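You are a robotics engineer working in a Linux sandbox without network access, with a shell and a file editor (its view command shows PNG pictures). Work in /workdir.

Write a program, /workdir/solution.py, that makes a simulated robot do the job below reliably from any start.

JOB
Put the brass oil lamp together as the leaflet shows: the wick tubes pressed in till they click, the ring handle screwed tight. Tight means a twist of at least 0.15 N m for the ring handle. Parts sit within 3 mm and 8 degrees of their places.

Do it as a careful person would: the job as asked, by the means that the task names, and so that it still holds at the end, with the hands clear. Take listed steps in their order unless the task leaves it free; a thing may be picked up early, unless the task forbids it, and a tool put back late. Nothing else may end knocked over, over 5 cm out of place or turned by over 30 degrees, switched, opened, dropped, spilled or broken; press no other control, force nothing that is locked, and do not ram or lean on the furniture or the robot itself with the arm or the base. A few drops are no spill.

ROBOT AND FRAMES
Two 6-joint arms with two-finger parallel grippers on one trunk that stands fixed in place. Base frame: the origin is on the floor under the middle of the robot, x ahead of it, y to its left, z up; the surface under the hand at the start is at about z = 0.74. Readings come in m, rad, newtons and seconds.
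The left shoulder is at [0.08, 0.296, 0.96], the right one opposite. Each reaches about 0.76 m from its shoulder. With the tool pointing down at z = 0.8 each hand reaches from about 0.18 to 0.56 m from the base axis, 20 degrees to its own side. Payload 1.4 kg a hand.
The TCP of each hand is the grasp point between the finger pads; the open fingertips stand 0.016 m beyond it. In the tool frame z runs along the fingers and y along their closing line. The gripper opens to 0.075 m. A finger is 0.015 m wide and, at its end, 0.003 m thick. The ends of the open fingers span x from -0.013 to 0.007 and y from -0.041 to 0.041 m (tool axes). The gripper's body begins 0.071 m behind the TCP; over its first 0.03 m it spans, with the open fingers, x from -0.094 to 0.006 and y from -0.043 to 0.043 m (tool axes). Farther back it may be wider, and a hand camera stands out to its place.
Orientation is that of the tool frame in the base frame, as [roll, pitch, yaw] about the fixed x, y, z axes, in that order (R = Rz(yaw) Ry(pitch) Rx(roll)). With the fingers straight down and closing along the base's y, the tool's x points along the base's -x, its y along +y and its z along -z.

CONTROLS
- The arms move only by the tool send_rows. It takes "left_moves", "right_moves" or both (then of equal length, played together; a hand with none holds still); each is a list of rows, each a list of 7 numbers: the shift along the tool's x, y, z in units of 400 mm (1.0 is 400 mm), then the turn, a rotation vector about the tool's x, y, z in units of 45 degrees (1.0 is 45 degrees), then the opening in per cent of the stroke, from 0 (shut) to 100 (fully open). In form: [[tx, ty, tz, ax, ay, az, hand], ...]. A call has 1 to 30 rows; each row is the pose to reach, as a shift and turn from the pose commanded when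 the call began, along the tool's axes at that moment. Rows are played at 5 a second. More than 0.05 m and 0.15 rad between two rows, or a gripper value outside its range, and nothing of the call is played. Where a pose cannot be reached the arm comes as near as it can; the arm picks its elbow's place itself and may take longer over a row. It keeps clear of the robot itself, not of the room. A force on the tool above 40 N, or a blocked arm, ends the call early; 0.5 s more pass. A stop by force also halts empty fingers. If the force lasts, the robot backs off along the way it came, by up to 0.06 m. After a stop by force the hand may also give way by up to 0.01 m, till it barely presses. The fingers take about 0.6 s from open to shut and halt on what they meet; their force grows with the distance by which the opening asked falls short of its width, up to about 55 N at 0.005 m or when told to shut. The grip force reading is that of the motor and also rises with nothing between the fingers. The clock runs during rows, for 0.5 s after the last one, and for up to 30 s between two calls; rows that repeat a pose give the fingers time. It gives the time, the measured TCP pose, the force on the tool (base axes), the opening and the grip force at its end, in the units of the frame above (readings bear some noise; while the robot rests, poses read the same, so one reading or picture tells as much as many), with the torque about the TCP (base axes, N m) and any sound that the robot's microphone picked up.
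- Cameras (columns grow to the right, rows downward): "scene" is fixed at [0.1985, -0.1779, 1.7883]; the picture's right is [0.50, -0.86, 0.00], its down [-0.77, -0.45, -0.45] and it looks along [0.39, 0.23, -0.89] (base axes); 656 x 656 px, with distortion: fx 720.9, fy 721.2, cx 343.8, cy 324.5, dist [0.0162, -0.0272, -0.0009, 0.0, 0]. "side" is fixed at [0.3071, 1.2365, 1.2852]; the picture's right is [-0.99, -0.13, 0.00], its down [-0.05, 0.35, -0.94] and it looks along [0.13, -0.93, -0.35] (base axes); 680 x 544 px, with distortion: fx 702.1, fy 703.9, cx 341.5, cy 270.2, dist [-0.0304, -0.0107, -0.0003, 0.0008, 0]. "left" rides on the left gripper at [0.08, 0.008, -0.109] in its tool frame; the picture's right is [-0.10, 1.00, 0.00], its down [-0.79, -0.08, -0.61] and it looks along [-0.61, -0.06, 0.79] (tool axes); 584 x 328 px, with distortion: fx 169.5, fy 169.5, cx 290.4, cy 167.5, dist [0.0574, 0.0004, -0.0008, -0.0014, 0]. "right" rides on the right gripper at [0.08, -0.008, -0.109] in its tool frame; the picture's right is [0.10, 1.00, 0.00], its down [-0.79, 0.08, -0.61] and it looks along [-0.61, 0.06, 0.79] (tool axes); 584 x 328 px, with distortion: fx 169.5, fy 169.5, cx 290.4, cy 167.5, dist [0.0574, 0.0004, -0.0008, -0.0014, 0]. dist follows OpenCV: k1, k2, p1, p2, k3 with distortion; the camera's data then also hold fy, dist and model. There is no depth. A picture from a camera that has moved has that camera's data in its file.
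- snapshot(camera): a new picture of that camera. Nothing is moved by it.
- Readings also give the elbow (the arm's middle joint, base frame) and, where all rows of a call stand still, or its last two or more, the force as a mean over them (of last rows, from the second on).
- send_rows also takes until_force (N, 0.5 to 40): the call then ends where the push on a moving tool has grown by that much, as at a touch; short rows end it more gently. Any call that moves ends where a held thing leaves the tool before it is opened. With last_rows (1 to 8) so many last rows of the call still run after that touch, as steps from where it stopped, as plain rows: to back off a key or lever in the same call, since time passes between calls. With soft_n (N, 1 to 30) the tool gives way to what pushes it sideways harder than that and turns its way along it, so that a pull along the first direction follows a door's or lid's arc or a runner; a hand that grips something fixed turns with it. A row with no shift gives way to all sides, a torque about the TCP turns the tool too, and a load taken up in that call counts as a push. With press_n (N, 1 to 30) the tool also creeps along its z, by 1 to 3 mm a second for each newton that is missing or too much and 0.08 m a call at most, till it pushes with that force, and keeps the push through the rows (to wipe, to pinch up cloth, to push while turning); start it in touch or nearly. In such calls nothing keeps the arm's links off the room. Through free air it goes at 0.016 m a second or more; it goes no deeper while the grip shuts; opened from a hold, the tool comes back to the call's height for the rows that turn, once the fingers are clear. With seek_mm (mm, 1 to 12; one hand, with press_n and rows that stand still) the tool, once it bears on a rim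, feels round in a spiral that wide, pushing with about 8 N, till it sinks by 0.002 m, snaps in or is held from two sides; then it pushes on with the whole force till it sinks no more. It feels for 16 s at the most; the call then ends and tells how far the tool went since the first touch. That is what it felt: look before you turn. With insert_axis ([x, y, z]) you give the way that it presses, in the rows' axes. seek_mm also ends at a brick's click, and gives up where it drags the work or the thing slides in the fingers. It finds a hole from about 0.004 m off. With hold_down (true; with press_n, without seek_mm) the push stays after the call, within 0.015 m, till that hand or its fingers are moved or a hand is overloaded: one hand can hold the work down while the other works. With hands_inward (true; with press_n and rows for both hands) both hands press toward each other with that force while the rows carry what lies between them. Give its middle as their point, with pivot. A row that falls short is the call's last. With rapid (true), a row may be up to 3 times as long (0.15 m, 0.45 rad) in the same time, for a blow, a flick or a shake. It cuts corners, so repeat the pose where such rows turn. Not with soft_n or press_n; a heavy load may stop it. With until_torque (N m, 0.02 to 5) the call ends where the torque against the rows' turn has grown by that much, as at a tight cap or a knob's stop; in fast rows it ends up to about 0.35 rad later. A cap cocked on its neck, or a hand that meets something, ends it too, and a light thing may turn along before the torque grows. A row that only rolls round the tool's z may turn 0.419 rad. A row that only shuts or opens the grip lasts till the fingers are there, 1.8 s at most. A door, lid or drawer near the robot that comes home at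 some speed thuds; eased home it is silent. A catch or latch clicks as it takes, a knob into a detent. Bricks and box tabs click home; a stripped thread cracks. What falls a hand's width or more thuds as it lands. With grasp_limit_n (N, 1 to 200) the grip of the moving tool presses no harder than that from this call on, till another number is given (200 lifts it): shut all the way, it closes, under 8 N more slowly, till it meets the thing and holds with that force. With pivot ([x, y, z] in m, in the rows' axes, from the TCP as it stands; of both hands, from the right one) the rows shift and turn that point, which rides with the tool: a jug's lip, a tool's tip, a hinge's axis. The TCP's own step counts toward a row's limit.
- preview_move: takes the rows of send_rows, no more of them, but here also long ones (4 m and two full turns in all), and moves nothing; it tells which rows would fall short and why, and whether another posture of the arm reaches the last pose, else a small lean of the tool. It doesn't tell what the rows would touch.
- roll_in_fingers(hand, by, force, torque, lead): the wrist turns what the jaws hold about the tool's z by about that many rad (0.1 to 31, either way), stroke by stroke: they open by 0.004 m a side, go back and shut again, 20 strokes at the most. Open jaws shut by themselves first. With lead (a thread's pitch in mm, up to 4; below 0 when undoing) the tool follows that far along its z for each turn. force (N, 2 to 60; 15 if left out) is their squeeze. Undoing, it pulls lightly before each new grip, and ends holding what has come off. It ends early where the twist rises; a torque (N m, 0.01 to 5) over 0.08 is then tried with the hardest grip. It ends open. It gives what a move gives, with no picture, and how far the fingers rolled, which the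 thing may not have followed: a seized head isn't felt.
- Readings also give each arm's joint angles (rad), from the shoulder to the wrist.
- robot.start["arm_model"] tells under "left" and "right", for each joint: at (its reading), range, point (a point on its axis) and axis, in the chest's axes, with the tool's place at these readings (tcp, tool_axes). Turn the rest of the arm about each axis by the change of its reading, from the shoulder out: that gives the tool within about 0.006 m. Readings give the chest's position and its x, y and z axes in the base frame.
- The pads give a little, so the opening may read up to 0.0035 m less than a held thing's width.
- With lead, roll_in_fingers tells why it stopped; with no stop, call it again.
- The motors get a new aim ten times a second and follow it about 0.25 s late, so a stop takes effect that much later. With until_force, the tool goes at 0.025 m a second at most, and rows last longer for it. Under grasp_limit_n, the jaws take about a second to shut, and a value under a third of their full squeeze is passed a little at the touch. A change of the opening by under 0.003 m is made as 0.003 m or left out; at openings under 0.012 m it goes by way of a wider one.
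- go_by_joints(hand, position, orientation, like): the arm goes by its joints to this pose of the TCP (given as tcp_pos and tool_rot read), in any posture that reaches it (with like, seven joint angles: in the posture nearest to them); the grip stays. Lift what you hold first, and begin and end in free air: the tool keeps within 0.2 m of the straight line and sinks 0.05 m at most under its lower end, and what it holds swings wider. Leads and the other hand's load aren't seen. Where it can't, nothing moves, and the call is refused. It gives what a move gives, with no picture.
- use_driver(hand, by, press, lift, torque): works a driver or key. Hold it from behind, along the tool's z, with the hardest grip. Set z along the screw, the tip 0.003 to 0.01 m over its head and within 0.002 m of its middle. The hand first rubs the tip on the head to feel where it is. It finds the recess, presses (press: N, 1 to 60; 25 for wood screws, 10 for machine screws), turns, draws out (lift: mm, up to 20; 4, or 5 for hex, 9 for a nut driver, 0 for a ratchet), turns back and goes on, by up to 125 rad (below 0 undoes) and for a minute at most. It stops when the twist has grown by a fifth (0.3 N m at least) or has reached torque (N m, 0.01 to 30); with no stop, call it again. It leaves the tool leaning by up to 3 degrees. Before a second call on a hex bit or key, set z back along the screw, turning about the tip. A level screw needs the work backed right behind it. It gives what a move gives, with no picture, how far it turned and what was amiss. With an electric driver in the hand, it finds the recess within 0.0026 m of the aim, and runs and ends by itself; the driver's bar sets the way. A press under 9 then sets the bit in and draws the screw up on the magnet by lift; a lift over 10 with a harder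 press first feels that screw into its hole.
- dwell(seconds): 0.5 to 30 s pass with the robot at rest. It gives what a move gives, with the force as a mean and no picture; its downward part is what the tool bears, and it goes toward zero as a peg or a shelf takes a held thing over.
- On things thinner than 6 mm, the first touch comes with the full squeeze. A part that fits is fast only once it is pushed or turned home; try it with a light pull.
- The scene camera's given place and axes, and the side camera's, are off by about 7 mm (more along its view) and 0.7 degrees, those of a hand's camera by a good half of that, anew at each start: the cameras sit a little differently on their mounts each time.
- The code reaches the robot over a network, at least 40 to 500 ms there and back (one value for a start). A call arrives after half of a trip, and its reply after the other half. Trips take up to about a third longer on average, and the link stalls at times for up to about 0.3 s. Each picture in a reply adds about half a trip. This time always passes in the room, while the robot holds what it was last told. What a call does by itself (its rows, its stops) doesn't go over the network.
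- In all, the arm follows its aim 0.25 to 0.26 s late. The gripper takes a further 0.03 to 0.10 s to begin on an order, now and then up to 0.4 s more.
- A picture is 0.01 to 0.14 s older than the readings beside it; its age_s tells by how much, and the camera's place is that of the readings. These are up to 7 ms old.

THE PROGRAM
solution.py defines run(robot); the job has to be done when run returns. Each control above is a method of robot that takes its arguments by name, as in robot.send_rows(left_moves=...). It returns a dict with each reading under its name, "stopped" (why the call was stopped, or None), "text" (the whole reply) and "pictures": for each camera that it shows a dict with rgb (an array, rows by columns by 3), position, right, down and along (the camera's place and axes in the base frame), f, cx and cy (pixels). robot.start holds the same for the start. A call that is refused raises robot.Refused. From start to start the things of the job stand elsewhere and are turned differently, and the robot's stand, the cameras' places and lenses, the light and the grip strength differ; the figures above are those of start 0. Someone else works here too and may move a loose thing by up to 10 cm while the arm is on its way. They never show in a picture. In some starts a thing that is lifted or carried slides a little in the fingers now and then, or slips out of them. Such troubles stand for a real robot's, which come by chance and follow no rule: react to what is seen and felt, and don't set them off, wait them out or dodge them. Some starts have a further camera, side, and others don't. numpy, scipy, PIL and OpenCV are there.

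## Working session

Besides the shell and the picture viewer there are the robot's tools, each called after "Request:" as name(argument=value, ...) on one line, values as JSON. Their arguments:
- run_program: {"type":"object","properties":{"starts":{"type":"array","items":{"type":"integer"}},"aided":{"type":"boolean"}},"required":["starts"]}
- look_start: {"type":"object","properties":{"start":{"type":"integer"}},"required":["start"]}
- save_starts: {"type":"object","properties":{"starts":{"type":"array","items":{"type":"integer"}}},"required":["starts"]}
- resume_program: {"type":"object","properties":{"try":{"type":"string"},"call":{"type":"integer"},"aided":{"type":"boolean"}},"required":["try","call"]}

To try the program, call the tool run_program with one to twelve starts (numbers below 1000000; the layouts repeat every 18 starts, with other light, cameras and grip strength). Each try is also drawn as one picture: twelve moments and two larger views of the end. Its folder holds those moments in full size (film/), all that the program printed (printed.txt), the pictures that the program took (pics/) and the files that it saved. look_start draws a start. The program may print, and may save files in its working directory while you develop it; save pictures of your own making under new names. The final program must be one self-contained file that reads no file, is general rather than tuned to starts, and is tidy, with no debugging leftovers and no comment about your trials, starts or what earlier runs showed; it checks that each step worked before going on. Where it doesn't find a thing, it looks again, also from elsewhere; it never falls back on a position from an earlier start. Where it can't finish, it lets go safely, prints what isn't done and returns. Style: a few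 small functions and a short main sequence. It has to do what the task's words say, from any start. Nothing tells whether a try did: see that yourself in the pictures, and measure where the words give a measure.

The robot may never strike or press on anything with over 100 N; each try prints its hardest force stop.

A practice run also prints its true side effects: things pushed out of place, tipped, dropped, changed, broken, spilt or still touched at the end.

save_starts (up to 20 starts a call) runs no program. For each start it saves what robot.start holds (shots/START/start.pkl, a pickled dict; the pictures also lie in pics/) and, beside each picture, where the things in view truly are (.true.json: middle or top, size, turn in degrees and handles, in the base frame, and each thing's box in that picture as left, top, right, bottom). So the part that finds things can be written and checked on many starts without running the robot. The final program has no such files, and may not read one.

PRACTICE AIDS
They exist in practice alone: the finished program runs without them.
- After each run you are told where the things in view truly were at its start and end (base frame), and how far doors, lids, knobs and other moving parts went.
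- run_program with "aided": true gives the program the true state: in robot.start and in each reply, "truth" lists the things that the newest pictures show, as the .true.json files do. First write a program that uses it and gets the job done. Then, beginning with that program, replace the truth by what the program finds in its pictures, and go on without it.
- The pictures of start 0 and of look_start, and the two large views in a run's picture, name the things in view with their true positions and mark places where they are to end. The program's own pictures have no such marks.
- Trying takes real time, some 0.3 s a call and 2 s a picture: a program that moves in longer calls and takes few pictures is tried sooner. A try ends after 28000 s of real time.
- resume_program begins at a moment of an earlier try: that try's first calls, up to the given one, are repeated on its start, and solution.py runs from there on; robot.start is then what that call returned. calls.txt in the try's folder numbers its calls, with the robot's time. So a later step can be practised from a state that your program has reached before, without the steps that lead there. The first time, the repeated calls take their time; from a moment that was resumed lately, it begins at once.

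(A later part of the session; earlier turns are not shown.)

```bash
cd /workdir && cat src/0_geometry.py src/1_shapes.py src/2_vision.py
```

```text
"""Put the brass oil lamp together: foot, stem, font, three wick tubes, cover, ring handle.

Outlines of the parts and fingers are matched to the pictures, and a Kalman filter turns the matches
into the places of the parts and the errors of the arms and cameras. Lengths are in metres and
angles in radians, except in the shape tables, which are in millimetres.
"""
from collections import namedtuple
from itertools import product

import cv2
import numpy as np
from scipy.spatial.transform import Rotation

TABLE = 0.74
SIDE = {"left": 1, "right": -1}
PARTNER = {"left": "right", "right": "left"}
RNG = np.random.default_rng(0)
inv, norm, rad = np.linalg.inv, np.linalg.norm, np.radians


class Trouble(Exception):
    """A step did not work."""


# ---------------------------------------------------------------- poses and arm kinematics

def shift(x, y, z):
    xyz = np.stack(np.broadcast_arrays(x, y, z), -1)
    T = np.tile(np.eye(4), xyz.shape[:-1] + (1, 1))
    T[..., :3, 3] = xyz
    return T


def spin(axis, angle):
    T = np.tile(np.eye(4), np.shape(angle) + (1, 1))
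    i, j = (axis + 1) % 3, (axis + 2) % 3
    T[..., i, i] = T[..., j, j] = np.cos(angle)
    T[..., j, i], T[..., i, j] = np.sin(angle), -np.sin(angle)
    return T


def pose(R, position):
    T = shift(*position)
    T[:3, :3] = Rotation.from_matrix(R).as_matrix()
    return T


def motion(x):
    """The pose for a shift x[:3] and a rotation vector x[3:]."""
    T = shift(*x[:3])
    T[:3, :3] = cv2.Rodrigues(np.array(x[3:], float))[0]
    return T


def gap(A, B):
    """Shift and rotation vector from A to B, in A's axes."""
    D = inv(A) @ B
    return np.r_[D[:3, 3], Rotation.from_matrix(D[:3, :3]).as_rotvec()]


def apply(T, X):
    return X @ np.swapaxes(T[..., :3, :3], -1, -2) + T[..., None, :3, 3]


def adjoint(T):
    A = np.kron(np.eye(2), T[:3, :3])
    A[:3, 3:] = np.cross(T[:3, 3], T[:3, :3].T).T
    return A


DOWN = np.diag([-1.0, 1, -1, 1])
FLANGE = DOWN @ shift(0.044, 0, 0.1663)
AXES = (2, 1, 1, 1, 0, 2)
LINKS = (np.eye(4), shift(0.02, 0, 0), shift(0, 0, 0.264) @ spin(1, -np.pi / 2),
         shift(0.245, 0, 0.06) @ spin(1, -np.pi / 2), shift(0, 0, -0.074), np.eye(4))
LOWEST = np.array([-1.9, -1.536, 0.4, -1.536, -1.536, -2.059])
HIGHEST = np.array([1.9, 2.059, 3.054, 1.536, 1.536, 2.059])


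def mount(hand):
    return shift(0.06, 0.3 * SIDE[hand], 0.96)


def chain(base, q):
    """The frames of the six joints and of the tool."""
    frames = [base]
    for k in range(6):
        frames.append(frames[-1] @ LINKS[k] @ spin(AXES[k], q[..., k]))
    return frames[1:] + [frames[-1] @ FLANGE]


def solve(base, T):
    """Joint angles for tool poses; NaN where the arm is too short."""
    W = inv(base) @ T @ inv(FLANGE)
    yaw = np.arctan2(W[..., 1, 3], W[..., 0, 3])
    M = spin(2, -yaw) @ W
    pitch = np.arctan2(M[..., 0, 2], M[..., 2, 2])
    x, z = M[..., 0, 3] - 0.02 + 0.074 * np.sin(pitch), M[..., 2, 3] + 0.074 * np.cos(pitch)
    upper, fore = 0.264, np.hypot(0.245, 0.06)
    with np.errstate(invalid="ignore"):
        bend = np.arccos((x * x + z * z - upper ** 2 - fore ** 2) / (2 * upper * fore))
    shoulder = np.arctan2(x, z) - np.arctan2(fore * np.sin(bend), upper + fore * np.cos(bend))
    elbow = bend + np.arctan2(0.06, 0.245)
    return np.stack([yaw, shoulder, elbow, pitch + np.pi - shoulder - elbow,
                     -np.arcsin(np.clip(M[..., 1, 2], -1, 1)), np.arctan2(M[..., 1, 0], M[..., 1, 1])], -1)


def leeway(q):
    """How far the joints are from their limits."""
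    return np.nan_to_num(np.minimum(q - LOWEST, HIGHEST - q).min(-1), nan=-1)


def torque(F, mass, centre):
    """The torque of a weight about each joint of the frames F."""
    return np.stack([(np.cross(centre - f[..., :3, 3], [0, 0, -9.81 * mass]) * f[..., :3, axis]).sum(-1)
                     for f, axis in zip(F, AXES)], -1)


def weight_torques(q, load):
    """The torques of the hand's own weight and of a load (mass, place in the tool's axes)."""
    F = chain(np.eye(4), q)
    own = torque(F, 0.9, F[4][..., :3, 3] + 0.05 * F[6][..., :3, 2])
    own[..., :4] += torque(F, 0.45, (F[3][..., :3, 3] + F[4][..., :3, 3]) / 2)[..., :4]
    return own, torque(F, load[0], apply(F[6], load[1][None])[..., 0, :])


# ---------------------------------------------------------------- shapes

BRASS, WHITE, DARK = range(3)


def lathe(profile, n=36):
    p = np.array(profile, float)
    p = np.vstack([p[:1]] + [np.linspace(a, b, int(abs(b[1] - a[1]) / 25) + 2)[1:] for a, b in zip(p, p[1:])])
    r, z = p.T[:, :, None] / 1000
    t = np.arange(n) * 2 * np.pi / n
    return np.stack([r * np.cos(t), r * np.sin(t), z + 0 * t], -1)


def pipe(path, radius, n=16):
    """A round bar along a path in the x-z plane."""
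    x, z = np.array(path, float).T[:, :, None] / 1000
    slope = np.arctan2(np.gradient(z, axis=0), np.gradient(x, axis=0))
    t = np.arange(n) * 2 * np.pi / n
    a, b = radius / 1000 * np.cos(t), radius / 1000 * np.sin(t)
    return np.stack([x + a * np.sin(slope), b + 0 * x, z - a * np.cos(slope)], -1)


def block(T, hx, hy, hz, radius=0.0):
    """A solid for collision checks: a box with rounded upright edges, so also a cylinder."""
    return T, np.array([hx, hy, hz, radius])


def drum(radius, bottom, top, T=np.eye(4)):
    return block(T @ shift(0, 0, (bottom + top) / 2000), 0, 0, (top - bottom) / 2000, radius / 1000)


def distance(X, T, size):
    a = abs((X - T[:3, 3]) @ T[:3, :3]) - size[:3]
    out = np.maximum(a, 0)
    side = np.hypot(out[..., 0], out[..., 1]) + np.minimum(np.maximum(a[..., 0], a[..., 1]), 0) - size[3]
    return np.hypot(np.maximum(side, 0), out[..., 2]) + np.minimum(np.maximum(side, a[..., 2]), 0)


class Shape:
    """A mesh made of stacks of rings, and the solids that enclose it."""

    def __init__(self, grids, solids=(), stuff=None):
        self.solids, self.points = solids, np.vstack([g.reshape(-1, 3) for g in grids])
        edges, faces, normals, centres, kinds, self.bands = [], [], [], [], [], []
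        first_point = first_face = 0
        for g, made in zip(grids, stuff or [BRASS] * len(grids)):
            (m, n), h = g.shape[:2], np.roll(g, -1, 1)
            v, f = first_point + np.arange(m * n).reshape(m, n), first_face + np.arange(m * n - n).reshape(-1, n)
            normals.append(np.cross(h[:-1] - g[1:], h[1:] - g[:-1]).reshape(-1, 3))
            centres.append((g[1:] + g[:-1] + h[1:] + h[:-1]).reshape(-1, 3) / 4)
            edges += [np.c_[v[:-1].ravel(), v[1:].ravel()], np.c_[v[1:-1].ravel(), np.roll(v, -1, 1)[1:-1].ravel()]]
            faces += [np.c_[f.ravel(), np.roll(f, 1, 1).ravel()], np.c_[f[:-1].ravel(), f[1:].ravel()]]
            kinds.append(np.full(len(edges[-1]) + len(edges[-2]), made))
            self.bands += [v[i:i + 2].ravel() for i in range(m - 1)]
            first_point, first_face = first_point + m * n, first_face + m * n - n
        self.edges, self.faces, self.kinds = np.vstack(edges), np.vstack(faces), np.concatenate(kinds)
        self.normals = np.vstack(normals) / (norm(np.vstack(normals), axis=1)[:, None] + 1e-15)
        self.offsets = (self.normals * np.vstack(centres)).sum(1)
        self.middle = (self.points.min(0) + self.points.max(0)) * [0, 0.5, 0.5]
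        self.radius = norm(self.points - self.middle, axis=1).max()


def font_shape():
    grids = [lathe([(0, 0), (16.6, 0), (16.5, 2.6), (24.5, 10.8), (30.8, 18.9), (34.1, 27.5), (33.4, 34.5),
                    (31.1, 38.7), (24.6, 42.4), (23, 45.2), (23, 56), (0, 56)])]
    solids = [drum(34, 12, 35), drum(30, 5, 39), drum(23, 0, 56)]
    for socket in SOCKETS:
        turn = socket @ inv(SOCKETS[0])
        grids += [apply(socket, lathe([(0, -26), (3.9, -25.9), (9, -19.5), (9.4, 0), (0, 0)], 24)),
                  apply(turn, pipe([(26, 28.8), (32, 25.5), (38, 22.8), (44, 22), (50, 23.2), (56, 24.9)], 5.2))]
        solids += [drum(9.5, -26, 0, socket), block(turn @ shift(0.045, 0, 0.024), 0.015, 0.005, 0.007)]
    return Shape(grids, solids)


def slab(T, hx, hy, hz, others=()):
    sides = np.linspace([(1, -1), (1, 1), (-1, 1), (-1, -1)], [(1, 1), (-1, 1), (-1, -1), (1, -1)], 6, False, axis=1)
    grid = [np.pad(sides.reshape(-1, 2) * [k * hx, k * hy], ((0, 0), (0, 1)), constant_values=z)
            for k, z in ((0, -hz), (1, -hz), (1, hz), (0, hz))]
    return Shape([apply(T, np.array(grid))], [block(T, hx, hy, hz), *others])


def finger_shape(width):
    grids = []
    for side in (1, -1):
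        g = np.array([[(front, 0, z), (front, thick, z), (back, thick / 2, z), (back, 0, z)]
                      for z, front, back, thick in FINGER]) / 1000 + [0, width / 2, 0]
        g = np.r_[[0 * g[0] + g[0].mean(0)], g, [0 * g[0] + g[-1].mean(0)]]
        grids.append((g * [1, side, 1])[:, ::side])
    body = [[(-44 + 51 * k * x, 55 * k * y, z) for x, y in ((1, -1), (1, 1), (-1, 1), (-1, -1))]
            for k, z in ((0, -100), (1, -100), (1, -53), (0, -53))]
    return Shape(grids + [np.array(body) / 1000], stuff=[DARK] * 3)


def hand_balls(width):
    """Spheres (x, y, z, radius) that fill the gripper and its camera, in the tool's axes."""
    balls = [(x, side * (width * 500 + thick / 2), z, thick / 2) for z, front, back, thick in FINGER
             for x in np.linspace(front - thick / 2, back + thick / 2, 4) for side in (1, -1)]
    balls += [(x, y, z, 14) for x in (-5, -31, -57, -83) for y in (-36, -12, 12, 36) for z in (-68, -90)]
    balls += [(-44, 0, -120, 36), (-44, 0, -160, 38), (-5, 0, -117, 14), (20, 0, -117, 12), (42, 0, -117, 12),
              (62, 0, -117, 12), (85, 0, -115, 22)]
    return np.array(balls) / 1000


def arm_balls(frames, balls):
    """Centres and radii of spheres round the tool, the wrist and (the last twelve) the arm's two long links."""
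    shoulder, elbow, wrist = (frames[k][..., None, :3, 3] for k in (1, 2, 3))
    links = [apply(frames[4], np.array([[0.035, 0, 0], [0.07, 0, 0]]))]
    links += [end + (elbow - end) * np.linspace(0, 1, 6)[:, None] for end in (wrist, shoulder)]
    return np.concatenate([apply(frames[6], balls[:, :3])] + links, -2), np.r_[balls[:, 3], [0.04] * 8, [0.05] * 6]


FINGER = [(-58, 7, -94, 24), (-46, 7, -62, 20.8), (-34, 7, -40.3, 15.9), (-20, 7, -31.5, 9.9), (-8, 7, -23.8, 6),
          (0, 7, -19, 4.7), (8, 7, -12.2, 3.2), (14, 7, -6.8, 2.1), (16, 4.2, -4.6, 1.5)]  # z, front, back, thickness
KEEP_OUT = [block(shift(0, 0, 0.76), 0.15, 0.45, 0.1), drum(75, 800, 2000, shift(-0.05, 0, 0)),  # platform, pole
            *(block(shift(0.5, side, TABLE), 0.8, 0.3, 0.2) for side in (1, -1))]  # the table's far ends
UNSEEN = block(shift(0.6, 0, TABLE + 0.1), 0.42, 0.8, 0.1)  # where parts may be till they are found
UPPER_ARM = block(shift(0, 0, 0.1), 0, 0, 0.19, 0.055)
SOCKETS = spin(2, rad([0, 120, 240])) @ shift(0.0603, 0, 0.046)
FACE = spin(0, rad(-30)) @ shift(0, 0, 0.153)  # of the leaflet, from the middle of its front edge
HALF_STEM = [(0, 0), (15, 0), (15, 8), (10.9, 10.6), (10.3, 16), (13.4, 24.7), (15.2, 31.5)]
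LOOP = [(21.2 * np.sin(t), 40.5 - 21.1 * np.cos(t)) for t in np.linspace(0, 2 * np.pi, 41)]
WICK = [lathe([(0, 27), (3.2, 27), (3.2, 36), (2, 38), (0, 38)], 16)]
SHAPES = {
    "foot": Shape([lathe([(0, 0), (57, 0), (57, 4.8), (56.6, 8.4), (47.3, 12.2), (34.6, 16.4), (21.4, 22.2),
                          (14.7, 28.4), (16.6, 31.5), (17, 34.8), (3.9, 35), (3.9, 192), (3, 194), (0, 194)], 60)],
                  [drum(57, 0, 14), drum(36, 0, 24), drum(17, 0, 35), drum(4, 0, 194)]),
    "stem": Shape([lathe(HALF_STEM + [(r, 70 - z) for r, z in HALF_STEM[::-1]])], [drum(15.5, 0, 70)]),
    "font": font_shape(),
    "tube": Shape([lathe([(0, 0), (4.6, 0), (5.1, 10.3), (8.85, 10.3), (8.85, 22.4), (4.3, 27.7), (0, 27.7)], 24)]
                  + WICK,
                  [drum(5, 0, 38), drum(9, 11, 26)], [BRASS, WHITE]),
    "cover": Shape([lathe([(0, 0), (24.6, 0), (24.6, 8.7), (22.7, 12.7), (19.4, 15.6), (11.5, 18.8), (8.8, 21.2),
                           (8.8, 25), (0, 25)])], [drum(25, 0, 15), drum(12, 0, 25)]),
    "ring": Shape([lathe([(0, 0), (11, 0), (10.8, 14), (6, 20.4), (0, 20.4)], 24), pipe(LOOP, 3.9)],
                  [drum(11, 0, 18), drum(26, -4.5, 4.5, shift(0, 0, 0.0405) @ spin(0, np.pi / 2))]),
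    "board": slab(shift(0, 0, 0.009), 0.075, 0.05, 0.009),
    "leaflet": slab(FACE, 0.21, 0.003, 0.153,
                    [block(FACE, 0.22, 0.012, 0.16), block(shift(0, 0.1, 0), 0.215, 0.1, 0.006)]),
}
BOARD = SHAPES["board"].solids[0]


def kind(name):
    return name.split()[0]


def shape_of(name):
    return SHAPES[kind(name)]


# ---------------------------------------------------------------- matching outlines to a picture

class Picture:
    FINE = 3  # masks have this many cells for each pixel

    def __init__(self, data):
        self.data, rgb = data, data["rgb"].astype(np.float32)
        self.size = np.array(rgb.shape[1::-1])
        self.pose = pose(np.array([data["right"], data["down"], data["along"]]).T, data["position"])
        few = rgb[::3, ::3].reshape(-1, 3)
        level = few.mean(1)
        grey = (np.ptp(few, axis=1) < 0.3 * level + 4) & (level > 30) & (level < 240)
        cast = np.median(few[grey] / level[grey, None], 0) if grey.any() else np.ones(3, np.float32)
        self.rgb = np.where(rgb.min(2, keepdims=True) > 250, rgb, rgb / cast)
        r, g, b = cv2.split(cv2.GaussianBlur(self.rgb, (0, 0), 0.5))
        self.colour = (0.6 * r + 0.4 * g - b) / (np.minimum(r, 200) + 12)
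        hue = np.clip(((g - b) / (abs(r - b) + 1) - 0.3) / 0.15, 0, 1) * np.clip((r - g + 14) / 8, 0, 1)
        self.brass = np.clip((self.colour - 0.14) / 0.24, 0, 1) * np.maximum(hue, np.clip(self.colour * 10 - 5, 0, 1))
        self.light = (r + g + b) / 3
        self.layers = np.dstack([self.rgb @ np.float32([0.6, 0.4, -1]), self.rgb.mean(2), self.brass])

    def paper(self):
        """Where there is something light that is printed on."""
        light = ((self.light > 1.45 * np.percentile(self.light, 35)) & (self.colour < 0.2)).astype(np.float32)
        sheet = cv2.morphologyEx(light, cv2.MORPH_CLOSE, disc(30))
        return sheet * np.clip(cv2.blur((sheet - light) * self.brass, (121, 121)) * 50, 0, 1)

    def glare(self, size):
        """Where brass mirrors a lamp: white patches beside it, of that radius at least."""
        white = cv2.morphologyEx((self.light > 225).astype(np.uint8), cv2.MORPH_CLOSE, disc(size))
        return cv2.morphologyEx(white, cv2.MORPH_OPEN, disc(size)) * cv2.dilate(self.brass, disc(4 * size)) > 0.7

    def coarse(self, mask, margin=0):
        """A fine mask as one of pixels, grown by a margin."""
        share = cv2.resize(mask * 255, tuple(self.size), interpolation=cv2.INTER_AREA)
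        return cv2.dilate(share, disc(margin)) > 127

    def erase(self, where, brass=0):
        self.layers[..., 2] = self.brass = np.where(where, brass, self.brass).astype(np.float32)

    def discount(self, board):
        """Where the wooden board is, only what is yellower than its wood counts as brass."""
        inside = self.coarse(board)
        if inside.sum() > 50:
            wood = min(np.percentile(self.colour[inside], 40), 0.45)
            self.erase(self.coarse(board, 4), self.brass * np.clip((self.colour - wood - 0.04) / 0.12, 0, 1))

    def pixels(self, Y):
        """Where points given in the camera's axes show."""
        d = self.data
        x, y = (np.clip(Y[..., k] / np.maximum(Y[..., 2], 1e-3), -3, 3) for k in (0, 1))
        r2 = np.minimum(x * x + y * y, (self.size[0] / d["f"]) ** 2 * 0.36)
        k1, k2, p1, p2 = d["dist"][:4]
        g = 1 + k1 * r2 + k2 * r2 * r2
        return np.stack([d["f"] * (x * g + 2 * p1 * x * y + p2 * (r2 + 2 * x * x)) + d["cx"],
                         d["fy"] * (y * g + p1 * (r2 + 2 * y * y) + 2 * p2 * x * y) + d["cy"]], -1)

    def flow(self, A, X):
        """How the pixels of a body's points move with each of its six small motions."""
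        Y = apply(A, X)
        J = np.stack([(self.pixels(Y + 1e-5 * e) - self.pixels(Y)) * 1e5 for e in A[:3, :3].T], -1)
        return np.concatenate([J, np.cross(X[:, None], J)], -1)

    def blank(self):
        return np.zeros(self.size[::-1] * self.FINE, np.uint8)

    def draw(self, mask, shape, A):
        Y = apply(A, shape.points)
        U = np.round(((self.pixels(Y) + 0.5) * self.FINE - 0.5) * 8).astype(np.int32)
        for band in shape.bands:
            ahead = band[Y[band, 2] > 0.02]
            if len(ahead) > 2:
                cv2.fillConvexPoly(mask, cv2.convexHull(U[ahead]), 1, 8, 3)
        return mask

    def draw_balls(self, mask, Y, radii):
        t = np.arange(12) * np.pi / 6
        for centre, radius in zip(Y, radii):
            if centre[2] > radius + 0.01:
                rim = centre + radius * np.c_[np.cos(t), np.sin(t), 0 * t] @ np.linalg.svd([centre])[2][::-1]
                cv2.fillConvexPoly(mask, (self.pixels(rim) * self.FINE).astype(np.int32), 1)

    def outline(self, shape, A, hidden):
        """Points of the shape's outline that `hidden` leaves free: place, pixel, normal, stuff."""
        facing = shape.normals @ inv(A)[:3, 3] - shape.offsets
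        k = np.flatnonzero(facing[shape.faces[:, 0]] * facing[shape.faces[:, 1]] < 0)
        ends = apply(A, shape.points[shape.edges[k]])
        along = np.diff(self.pixels(ends), axis=1)[:, 0]
        count = (norm(along, axis=1) / 1.5 + k * 0.618 % 1).astype(int) * (ends[..., 2].min(1) > 0.05)
        i = np.repeat(np.arange(len(k)), count)
        t = ((np.arange(len(i)) - (np.cumsum(count) - count)[i] + 0.5) / count[i])[:, None]
        X = shape.points[shape.edges[k[i], 0]] * (1 - t) + shape.points[shape.edges[k[i], 1]] * t
        u, n = self.pixels(apply(A, X)), along[i, ::-1] * [1, -1] / norm(along[i], axis=1)[:, None]
        outward = self.pixels(apply(A, X + 1e-4 * shape.normals[shape.faces[k[i]]].sum(1))) - u
        n *= np.sign((outward * n).sum(1))[:, None]
        free, own = ((u > 3) & (u < self.size - 4)).all(1), self.draw(self.blank(), shape, A)
        for mask, step in (own, 0.9), (own, 2.2), (hidden, -1), (hidden, 0.9), (hidden, 2.2):
            cell = np.clip(((u + n * step + 0.5) * self.FINE).astype(int), 0, self.size * self.FINE - 1)
            free &= mask[cell[:, 1], cell[:, 0]] == 0
        kinds = shape.kinds[k[i]]
        free &= (kinds == BRASS) | (kinds == DARK) & (X[:, 2] > np.where(X[:, 0] > 0, -0.045, -0.03))
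        return X[free], u[free], n[free], kinds[free]

    def likeness(self, shape, A, hidden):
        """How much more brass there is within a shape than round it, and how light its white parts are."""
        own, seen = self.draw(self.blank(), shape, A), ~self.coarse(hidden)
        inside, around = self.coarse(own) & seen, self.coarse(own, 4) & ~self.coarse(own, 1) & seen
        if inside.sum() < max(20, 0.04 * own.sum()) or not around.any():
            return 0.0
        bonus = 0.0
        if WHITE in shape.kinds:
            inside &= ~self.coarse(self.draw(self.blank(), Shape(WICK), A))
            u = self.pixels(apply(A, np.array([[[0, 0, 0.032], [0, 0, 0.034]]])))
            bonus = np.clip(sample(self.light, u).max() / np.median(self.light[around]) - 1, 0, 0.4) / 2 - 0.15
            bonus -= 0.2 * sample(self.brass, u).min()
        return self.brass[inside].sum() / (inside.sum() + 1) - self.brass[around].mean() + bonus

    def edges(self, u, n, kinds, reach):
        """How far out along each normal an edge of that stuff lies, and whether one was found."""
        s = np.arange(-reach - 2.5, reach + 2.6, 0.5)
        yellow, light, brass = np.moveaxis(sample(self.layers, u[:, None] + n[:, None] * s[:, None]), -1, 0)
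        steps = np.stack([yellow[:, :-2] - yellow[:, 2:], 0.7 * (light[:, :-2] - light[:, 2:])], -1)
        kinds, s = kinds[:, None], s[5:-5]
        strength = np.hypot(np.maximum(steps[..., 0], 0) * (kinds != DARK), steps[..., 1])
        mid, fall = strength[:, 4:-4], steps[:, 4:-4, 1]
        inner, outer = np.maximum(brass[:, 1:-9], brass[:, 3:-7]), np.minimum(brass[:, 9:-1], brass[:, 10:])
        bright = (light[:, 3:-7] > 1.3 * light[:, 9:-1]) & (fall > 10)
        shiny = 0.5 * bright * (outer < 0.2) * (light[:, 3:-7] > 200)
        fitting = np.where(kinds == DARK, (fall < -2) * (inner < 0.5) * 50 / (light[:, 2:-8] + 20),
                           np.maximum(np.clip((inner - outer - 0.35) / 0.4, 0, 1), shiny))
        peak = (mid >= strength[:, 3:-5]) & (mid > strength[:, 5:-3]) & (mid > np.where(kinds == DARK, 2, 4))
        score = peak * fitting * mid ** 0.3 * np.exp(-0.5 * (s / reach) ** 2)
        best, rows = score.argmax(1), np.arange(len(u))
        near = steps[rows[:, None], best[:, None] + np.arange(1, 8)]
        weight = (near * near[:, 3:4]).sum(2)
        weight = np.maximum(weight - 0.35 * weight[:, 3:4], 0)
        return s[best] + weight @ np.arange(-1.5, 2, 0.5) / (weight.sum(1) + 1e-9), score[rows, best] > 0

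    def search(self, u, n, J):
        """Random search for the deviation (in standard units) that lays an outline round brass."""
        mean, spread = np.zeros(6), np.eye(6) * 1.7
        for tries in (3000, 800, 600, 600, 400, 400, 400):
            x = RNG.multivariate_normal(mean, spread, tries)
            blur = float(np.clip(np.sqrt(np.einsum("pam,mn,pan->p", J, spread, J).mean()) / 6, 0.6, 3))
            brass, U = cv2.GaussianBlur(self.brass, (0, 0), blur), u + np.tensordot(x, J, (1, 2))
            score = (sample(brass, U - n * (blur + 0.7)) - sample(brass, U + n * (blur + 0.7))).mean(1)
            top = x[np.argsort(0.004 * (x * x).sum(1) - score)[:30]]
            mean = top[:10].mean(0)
            spread = (top - mean).T @ (top - mean) / 26 + 0.14 * spread
        return mean

    def match(self, shape, A, L, hidden):
        """Fit a shape expected at A @ motion(L @ z), z being standard normal. Returns z, the information
        about it, the share of the outline that lies on edges and the number of its points in view."""
        z, bias, information, share = np.zeros(6), 0.0, np.zeros((6, 6)), 0.0
        for reach in (None, 3, 2, 1.5, 1.5):
            B = A @ motion(L @ z)
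            X, u, n, kinds = self.outline(shape, B, hidden)
            if len(u) < 14:
                return z, 0 * information, 0.0, 0
            J = self.flow(B, X) @ L
            if reach is None:
                some = RNG.permutation(np.flatnonzero(kinds == BRASS))[:120]
                if len(some) > 8 and np.sqrt((J ** 2).sum((1, 2)).mean()) > 1.2:
                    z = self.search(u[some], n[some], J[some])
                continue
            d, found = self.edges(u, n, kinds, reach)
            H, step = np.c_[np.einsum("pa,pam->pm", n, J), np.full(len(u), 0.15)], np.zeros(7)
            for _ in range(5):
                miss = d - 0.15 * bias - H @ step
                w = found / (1 + (miss / (0.3 * reach)) ** 2) / (0.35 + len(u) / 300)
                S = H.T @ (H * w[:, None])
                step = np.linalg.solve(S + np.eye(7), H.T @ (w * (d - 0.15 * bias)) - np.r_[z, bias])
            z, bias, share = z + step[:6], bias + step[6], (found & (abs(miss) < 0.8)).mean()
            information = S[:6, :6] - np.outer(S[6, :6], S[6, :6]) / (S[6, 6] + 1)
        return z, information, share, len(u)


def disc(radius):
    return cv2.getStructuringElement(cv2.MORPH_ELLIPSE, (2 * round(radius) + 1,) * 2)


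def lookup(image, U):
    cell = np.clip(U + 0.5, 0, np.array(image.shape[::-1]) - 1).astype(int)
    return image[cell[..., 1], cell[..., 0]]


def sample(image, U):
    return cv2.remap(image, U.astype(np.float32), None, cv2.INTER_LINEAR, borderMode=cv2.BORDER_REPLICATE)
```

```bash
cd /workdir && cat src/3_filter.py src/4_finding.py
```

```text
# ---------------------------------------------------------------- what is where

def spread(*deviations):
    """A square root of the covariance for shifts in millimetres and turns in degrees."""
    return np.diag(np.r_[np.array(deviations[:3]) / 1000, rad(deviations[3:])])


def root(covariance):
    values, vectors = np.linalg.eigh(covariance)
    return vectors * np.sqrt(np.maximum(values, 1e-14))


class Belief:
    """A Kalman filter over a tree of frames (arm bases, tools, cameras, parts) and the joints' errors."""
    WOBBLE = spread(0.7, 0.7, 0.7, 0.15, 0.15, 0.15)

    def __init__(self, readings):
        self.trace = []#DEV
        self.parent, self.local, self.slots, self.P = {}, {}, {}, np.zeros((0, 0))
        self.joints, self.read, self.width, self.errors, self.parts = {}, {}, {}, {}, []
        self.given, self.load = {}, {hand: (0.0, np.zeros(3)) for hand in SIDE}
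        self.unknown, self.table, self.spot = [UNSEEN], None, None
        for hand, side in SIDE.items():
            self.put(hand + " base", mount(hand), spread(9, 6, 5, 0.5, 0.5, 0.5))
            self.put(hand, np.eye(4), self.WOBBLE, hand + " arm")
            self.errors |= {hand + " offset": np.zeros(6), hand + " sag": np.array([0, 0, 0, 0.012, 0.019, 0])}
            self.reset(hand + " offset", np.diag([12, 15, 15, 45, 25, 35]) / 1000)
            self.reset(hand + " sag", np.diag([0, 2, 3, 8, 8, 8]) / 1000)
            self.follow(hand, readings)
            self.given[hand] = inv(self.read[hand]) @ Picture(readings["pictures"][hand]).pose
            self.put(hand + " camera", self.given[hand], spread(2.5, 2.5, 4.5, 0.3, 0.3, 0.3), hand)
        self.put("scene camera", Picture(readings["pictures"]["scene"]).pose, spread(5, 5, 10, 0.5, 0.5, 0.5))

    def reset(self, name, L):
        if name not in self.slots:
            self.slots[name] = slice(len(self.P), len(self.P) + 6)
            self.P = np.pad(self.P, (0, 6))
        self.P[self.slots[name]] = self.P[:, self.slots[name]] = 0
        self.loosen(name, L)

    def loosen(self, name, L):
        self.P[self.slots[name], self.slots[name]] += L @ L.T

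    def put(self, name, T, L, parent=None):
        self.parent[name], self.local[name] = parent, T
        self.reset(name, L)

    def follow(self, hand, readings):
        """Take in an arm's readings; what was learnt about its wobble fades as its posture changes."""
        a, side = readings[hand + "_joint angles"], SIDE[hand]
        q = np.array([-side * a[0], a[1], a[3], a[4], side * (a[5] - np.pi / 2), side * a[6]])
        keep = np.exp(-norm(q - self.joints.get(hand, q)) / 0.8)
        self.joints[hand], self.width[hand] = q, readings[hand + "_grip_width"]
        self.read[hand] = pose(Rotation.from_euler("xyz", readings[hand + "_tool_rot"]).as_matrix(),
                               readings[hand + "_tcp_pos"])
        self.local[hand] = motion(keep * gap(np.eye(4), self.local[hand]))
        self.P[self.slots[hand]] *= keep
        self.P[:, self.slots[hand]] *= keep
        self.loosen(hand, np.sqrt(1 - keep ** 2) * self.WOBBLE)

    def bent(self, hand, q):
        return self.errors[hand + " offset"] + self.errors[hand + " sag"] * sum(weight_torques(q, self.load[hand]))

    def frames(self, hand, q):
        """Where the links truly are when the joints read q."""
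        return chain(self.local[hand + " base"], q + self.bent(hand, q))

    def aim(self, hand, T):
        """What the joints read when the tool truly is at T."""
        q = solve(self.local[hand + " base"], T @ inv(self.local[hand]))
        return q - self.bent(hand, q)

    def locate(self, name):
        """A frame's pose, and its motion in the room for each unit of the filter's state."""
        if name is None:
            return np.eye(4), np.zeros((6, len(self.P)))
        if name.endswith(" arm"):
            hand = name.split()[0]
            q, G = self.joints[hand], self.locate(hand + " base")[1]
            F = self.frames(hand, q)
            axes = np.stack([adjoint(f)[:, 3 + k] for f, k in zip(F, AXES)], 1)
            G[:, self.slots[hand + " offset"]] = axes
            G[:, self.slots[hand + " sag"]] = axes * sum(weight_torques(q, self.load[hand]))
            return F[6] @ inv(chain(mount(hand), q)[6]) @ self.read[hand], G
        T, G = self.locate(self.parent[name])
        T = T @ self.local[name]
        G[:, self.slots[name]] += adjoint(T)
        return T, G

    def __getitem__(self, name):
        return self.locate(name)[0]

    def relation(self, name, other):
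        """A frame's pose in another one, and how the state moves it along its own axes."""
        (T, G), (U, H) = self.locate(name), self.locate(other)
        return inv(U) @ T, adjoint(inv(T)) @ (G - H)

    def attach(self, name, parent):
        """From now on the part moves with that frame."""
        F = np.eye(len(self.P))
        self.local[name], F[self.slots[name]] = self.relation(name, parent)
        self.parent[name], self.P = parent, F @ self.P @ F.T

    def correct(self, H, miss):
        """Take in that H @ state equals `miss`, with noise of size one."""
        gain = self.P @ H.T @ inv(H @ self.P @ H.T + np.eye(len(H)))
        self.P -= gain @ H @ self.P
        self.P = (self.P + self.P.T) / 2
        for name, slot in self.slots.items():
            if name in self.errors:
                self.errors[name] = self.errors[name] + gain[slot] @ miss
            else:
                self.local[name] = self.local[name] @ motion(gain[slot] @ miss)

    def constrain(self, name, other, point, direction, distance, tolerance):
        """Take in how far a point of a part lies along a direction of another frame."""
        A, H = self.relation(name, other)
        d = A[:3, :3].T @ direction
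        miss = distance - (A[:3, :3] @ point + A[:3, 3]) @ direction
        self.correct(np.r_[d, np.cross(point, d)][None] @ H / tolerance, np.array([miss / tolerance]))

    def add(self, name, T, L):
        self.put(name, T, L)
        self.parts.append(name)

    def shape(self, name):
        return finger_shape(self.width[name]) if name in SIDE else shape_of(name)

    def cover(self, camera, picture, but):
        """A mask of what the arms and the other parts cover in a picture."""
        mask, view = picture.blank(), inv(self[camera + " camera"])
        for name in {*self.parts, *SIDE} - {but, "board", "leaflet"}:
            picture.draw(mask, self.shape(name), view @ self[name])
        for hand in SIDE.keys() - {camera}:
            centres, radii = arm_balls(self.frames(hand, self.joints[hand]), hand_balls(0)[-7:])
            picture.draw_balls(mask, apply(view, centres), radii + 0.005)
        return mask

    def observe(self, name, camera, picture):
        """Match one thing in a picture: True if it is there, False if it is not, None if one can't tell."""
        (A, H), shape = self.relation(name, camera + " camera"), self.shape(name)
        slack = adjoint(shift(*shape.middle)) @ spread(*np.full(3, 0.08 + 0.6 * norm(A[:3, 3])), 0.1, 0.1, 0.1)
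        L = root(H @ self.P @ H.T + slack @ slack.T)
        z, information, share, count = picture.match(shape, A, L, self.cover(camera, picture, name))
        self.trace.append((name, count, share, norm(z)))#DEV
        if share < (0.45 if count > 30 else 0.55) or norm(z) > 6:
            return False if count > 30 else None
        W = root(information)
        miss = np.linalg.lstsq(W, z + information @ z, rcond=1e-6)[0]
        W = W.T @ inv(L)
        whiten = inv(np.linalg.cholesky(np.eye(6) + W @ slack @ slack.T @ W.T))
        self.correct(whiten @ W @ H, whiten @ miss)
        return True

    def take_in(self, camera, picture):
        """Match the fingers and then the things, those that look largest first. Returns the verdicts."""
        eye, verdicts = camera + " camera", {}
        if camera in SIDE:
            self.read[camera] = picture.pose @ inv(self.given[camera])
            if not self.held(camera):
                self.observe(camera, camera, picture)
        places = {name: middle(name, self.relation(name, eye)[0]) for name in self.parts if name != "leaflet"}
        for name in sorted(places, key=lambda name: (name != "board") * norm(places[name]) / shape_of(name).radius):
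            if places[name][2] > 0.3 * norm(places[name]):
                verdicts[name] = self.observe(name, camera, picture)
            if name == "board":
                picture.discount(picture.draw(picture.blank(), shape_of(name), self.relation(name, eye)[0]))
        return verdicts

    def held(self, hand):
        return next((name for name in self.parts if self.parent[name] == hand), None)

    def solids(self, but=()):
        return self.unknown + [(self[name] @ T, size) for name in self.parts if name not in but
                                and self.parent[name] not in SIDE for T, size in shape_of(name).solids]

    def balls(self, hand, width, load):
        balls, name = hand_balls(width), self.held(hand)
        balls[:, 3] += 0.04 * np.maximum(norm(balls[:, [0, 2]], axis=1) - 0.02, 0)
        points = apply(self.local[name], shape_of(name).points[::11]) if load and name else np.zeros((0, 3))
        return np.r_[np.pad(points, ((0, 0), (0, 1))), balls]

    def clearance(self, hand, q, width, solids, load=False, partner=None):
        """The least gap between the arm (with its load) and the room, for each posture."""
        frames = self.frames(hand, q)
        centres, radii = arm_balls(frames, self.balls(hand, width, load))
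        own = centres[..., :-12, :] @ frames[1][..., :3, :3] + inv(frames[1])[..., None, :3, 3]
        least = np.minimum((centres[..., 2] - TABLE - radii).min(-1),
                           (distance(own, *UPPER_ARM) - radii[:-12]).min(-1))
        least = np.minimum(least, (inv(frames[0]) @ frames[4])[..., 0, 3] - 0.09)  # the wrist keeps off the first axis
        for T, size in solids + KEEP_OUT:
            least = np.minimum(least, (distance(centres, T, size) - radii).min(-1))
        other = PARTNER[hand]
        for posture in [self.joints[other]] if partner is None else partner:
            others, sizes = arm_balls(self.frames(other, posture), self.balls(other, self.width[other], True))
            squares = (centres ** 2).sum(-1)[..., None] + (others ** 2).sum(-1) - 2 * centres @ others.T
            least = np.minimum(least, (np.sqrt(abs(squares)) - radii[:, None] - sizes).min((-1, -2)))
        return least


# ---------------------------------------------------------------- finding things

def lying(height, tilt, anchor):
    return shift(0, 0, height / 1000) @ spin(0, rad(tilt)) @ shift(0, 0, -anchor / 1000)


RESTS = {  # how a thing rests, the turn after which it looks the same (degrees), the size of its details (mm)
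    "leaflet": (np.eye(4), 360, 15),
    "foot": (np.eye(4), 0, 5),
    "board": (np.eye(4), 180, 7),
    "font": (np.eye(4), 120, 4),
    "ring": (lying(11, 98, 8), 360, 3),
    "cover": (np.eye(4), 0, 3),
    "stem": (np.eye(4), 0, 3),
    "tube": (lying(9, 90, 17), 360, 2.5),
}
TUBES = ["tube 1", "tube 2", "tube 3"]
THINGS = [*RESTS][:-1] + TUBES
PARTS = ["foot", "stem", "font", *TUBES, "cover", "ring"]


def middle(name, T):
    return apply(T, shape_of(name).middle[None])[..., 0, :]


def settled(name, T):
    """The resting pose on the table that a part takes when it is let go at T."""
    rest = RESTS[kind(name)][0]
    x, y = T[:2, 0] if name == "font" else [-T[1, 2], T[0, 2]] if rest[2, 2] < 0.5 else (1, 0)
    turned = spin(2, np.arctan2(y, x)) @ rest
    return shift(*(middle(name, T) - middle(name, turned))[:2], TABLE) @ turned


def from_board(belief, points):
    return distance(points, belief["board"] @ BOARD[0], BOARD[1]) if "board" in belief.parts else points[..., 2]


def propped(belief, name, T):
    """Whether this is a ring that may lean on the board."""
    return name == "ring" and from_board(belief, middle(name, T)) < 0.035


def doubt(belief, name, T, far, turn):
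    """How far (mm, degrees) a resting thing may be from the pose T, in its own axes."""
    height, tilt = (min(far, 8), turn) if propped(belief, name, T) else (0.3, 1) if name == "ring" else (0.2, 0.1)
    return adjoint(inv(T) @ shift(*middle(name, T))) @ spread(far, far, height, tilt, tilt, turn)


def rested(belief, name, T, eye):
    """T moved along the line of sight till the thing just touches the table or the board."""
    ray = middle(name, T) - eye
    moves = np.linspace(0.03, -0.03, 61)[:, None] * ray / ray[2]
    points = apply(T, shape_of(name).points[::3]) + moves[:, None]
    free = np.minimum(points[..., 2] - TABLE, from_board(belief, points)).min(1) > -0.001
    return shift(*moves[max(np.cumprod(free).sum() - 1, 0)]) @ T


def variants(belief, name, T, eye):
    """The poses that are easily taken for T."""
    centre = shift(0, 0, 0.015 if name in TUBES else 0.031)
    if propped(belief, name, T):
        return [rested(belief, name, T @ centre @ spin(2, rad(roll)) @ spin(0, rad(tilt)) @ inv(centre), eye)
                for roll in range(-60, 91, 30) for tilt in (-20, 0, 20)]
    return [T, T @ centre @ spin(0, np.pi) @ inv(centre)] if name in TUBES else [T]


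def refit(belief, name, camera, picture, guess):
    """The score and pose of the best fit of a resting thing near a guess; a leaning one is likelier to lie low."""
    shape, eye, fits = shape_of(name), belief[camera + " camera"], []
    hidden = belief.cover(camera, picture, name)
    for T in variants(belief, name, guess, eye[:3, 3]):
        L = doubt(belief, name, T, 4, 11)
        z, _, share, _ = picture.match(shape, inv(eye) @ T, L, hidden)
        T = T @ motion(L @ z)
        score = (share + picture.likeness(shape, inv(eye) @ T, hidden)) / 2
        if propped(belief, name, T):
            U = rested(belief, name, T, eye[:3, 3])
            score, T = score - 4 * (middle(name, U)[2] - TABLE - 0.018) - 4 * abs(U - T)[2, 3], U
        fits.append((score, T))
    return max(fits, key=lambda fit: fit[0])


def table_grid(step):
    x, y = np.mgrid[0.15:1.0:step, -0.7:0.7:step]
    return np.stack([x, y, np.full_like(x, TABLE)], -1)


def guesses(belief, name, camera, picture, near):
    """Scores and poses at which a resting thing's outline runs round its stuff: the best three."""
    shape, (rest, period, detail), eye = shape_of(name), RESTS[kind(name)], belief[camera + " camera"]
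    places = table_grid(detail / 1000).reshape(-1, 3)
    if near is None:
        near = eye[:3, 3] + eye[:3, 2] * (eye[2, 3] - TABLE) / max(-eye[2, 2], 0.5)
    else:
        places = places[norm((places - near)[:, :2], axis=1) < 0.14]
    reach = detail / 1000 * picture.data["f"] / norm(near - eye[:3, 3])
    layer = cv2.GaussianBlur(picture.paper() if name == "leaflet" else picture.brass, (0, 0), 0.5 * reach)
    places[from_board(belief, places) < 0.001, 2] += 2 * BOARD[1][2]
    U = picture.pixels(apply(inv(eye), places))
    places, found, best = places[(lookup(layer, U) > 0.15) & ((U > 0) & (U < picture.size)).all(1)], [], []
    for turn in spin(2, np.linspace(0, rad(period), int(12 * period * shape.radius / detail) + 1, False)) @ rest:
        X, _, n, _ = picture.outline(shape, inv(eye) @ shift(*near[:2], TABLE) @ turn, picture.blank())
        some = RNG.permutation(len(X))[:80]
        U, step = picture.pixels(apply(inv(eye), places[:, None] + apply(turn, X[some]))), 0.7 * reach * n[some]
        scores = (lookup(layer, U - step) - lookup(layer, U + step)).sum(1) / max(len(some), 30)
        found += [(scores[k], shift(*places[k]) @ turn) for k in np.argsort(-scores)[:60]]
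    for score, T in sorted(found, key=lambda guess: -guess[0]):
        if len(best) < 3 and all(norm(middle(name, T) - middle(name, U)) > 0.02 for _, U in best):
            best.append((score, T))
    return [guess for guess in best if guess[0] > 0.5 * best[0][0]]


def find(belief, name, camera, picture, last=None):
    """Search a picture for a thing, all over or near its last pose, and take it in if it is there."""
    fits = guesses(belief, name, camera, picture, None if last is None else middle(name, last))
    if name != "leaflet":
        starts = [T for _, T in fits] + ([] if last is None else [last])
        fits = [refit(belief, name, camera, picture, T) for T in starts]
    fits = [(score + 0.15 * (last is not None and norm(middle(name, T) - middle(name, last)) < 0.03), T)
            for score, T in fits if score > (0.2 if name == "leaflet" else 0.57)]
    belief.trace.append((name, 1, max([f[0] for f in fits], default=0), 0))#DEV
    if fits:
        T = max(fits, key=lambda fit: fit[0])[1]
        belief.add(name, T, doubt(belief, name, T, 20, 8))
        if name != "leaflet":
            belief.observe(name, camera, picture)


def survey(belief, camera, picture, wanted, last=None):
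    """Wipe the known things out of a picture and search it for the wanted ones, the large ones first."""
    picture.erase(picture.glare(0.005 * picture.data["f"] / (picture.pose[2, 3] - TABLE)), 1)
    for name in sorted(THINGS, key=lambda name: name not in belief.parts):
        if name in wanted and name not in belief.parts:
            find(belief, name, camera, picture, last)
            if name not in belief.parts and name in PARTS:
                return
        if name in belief.parts:
            mask = picture.draw(picture.blank(), shape_of(name), belief.relation(name, camera + " camera")[0])
            picture.discount(mask) if name == "board" else picture.erase(picture.coarse(mask, 2))


def table_room(belief, picture):
    """Places on the table, and how far round each the scene camera shows table."""
    places, view = table_grid(0.005), inv(belief["scene camera"])
    level = np.log(cv2.GaussianBlur(picture.light, (0, 0), 1.5) + 10)
    bare = np.uint8((cv2.morphologyEx(level, cv2.MORPH_GRADIENT, disc(2)) < 0.12) & (abs(picture.colour) < 0.15))
    things = np.vstack([apply(view @ belief[name], shape_of(name).points) for name in belief.parts])
    hull = cv2.fillConvexPoly(0 * bare, cv2.convexHull(picture.pixels(things).astype(np.int32)), 1)
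    bare = np.pad((bare | cv2.dilate(hull, disc(9)))[1:-1, 1:-1], 1)
    room = cv2.distanceTransform(lookup(bare, picture.pixels(apply(view, places))), cv2.DIST_L2, 5) * 0.005
    return places[::2, ::2].reshape(-1, 3), room[::2, ::2].ravel()
```

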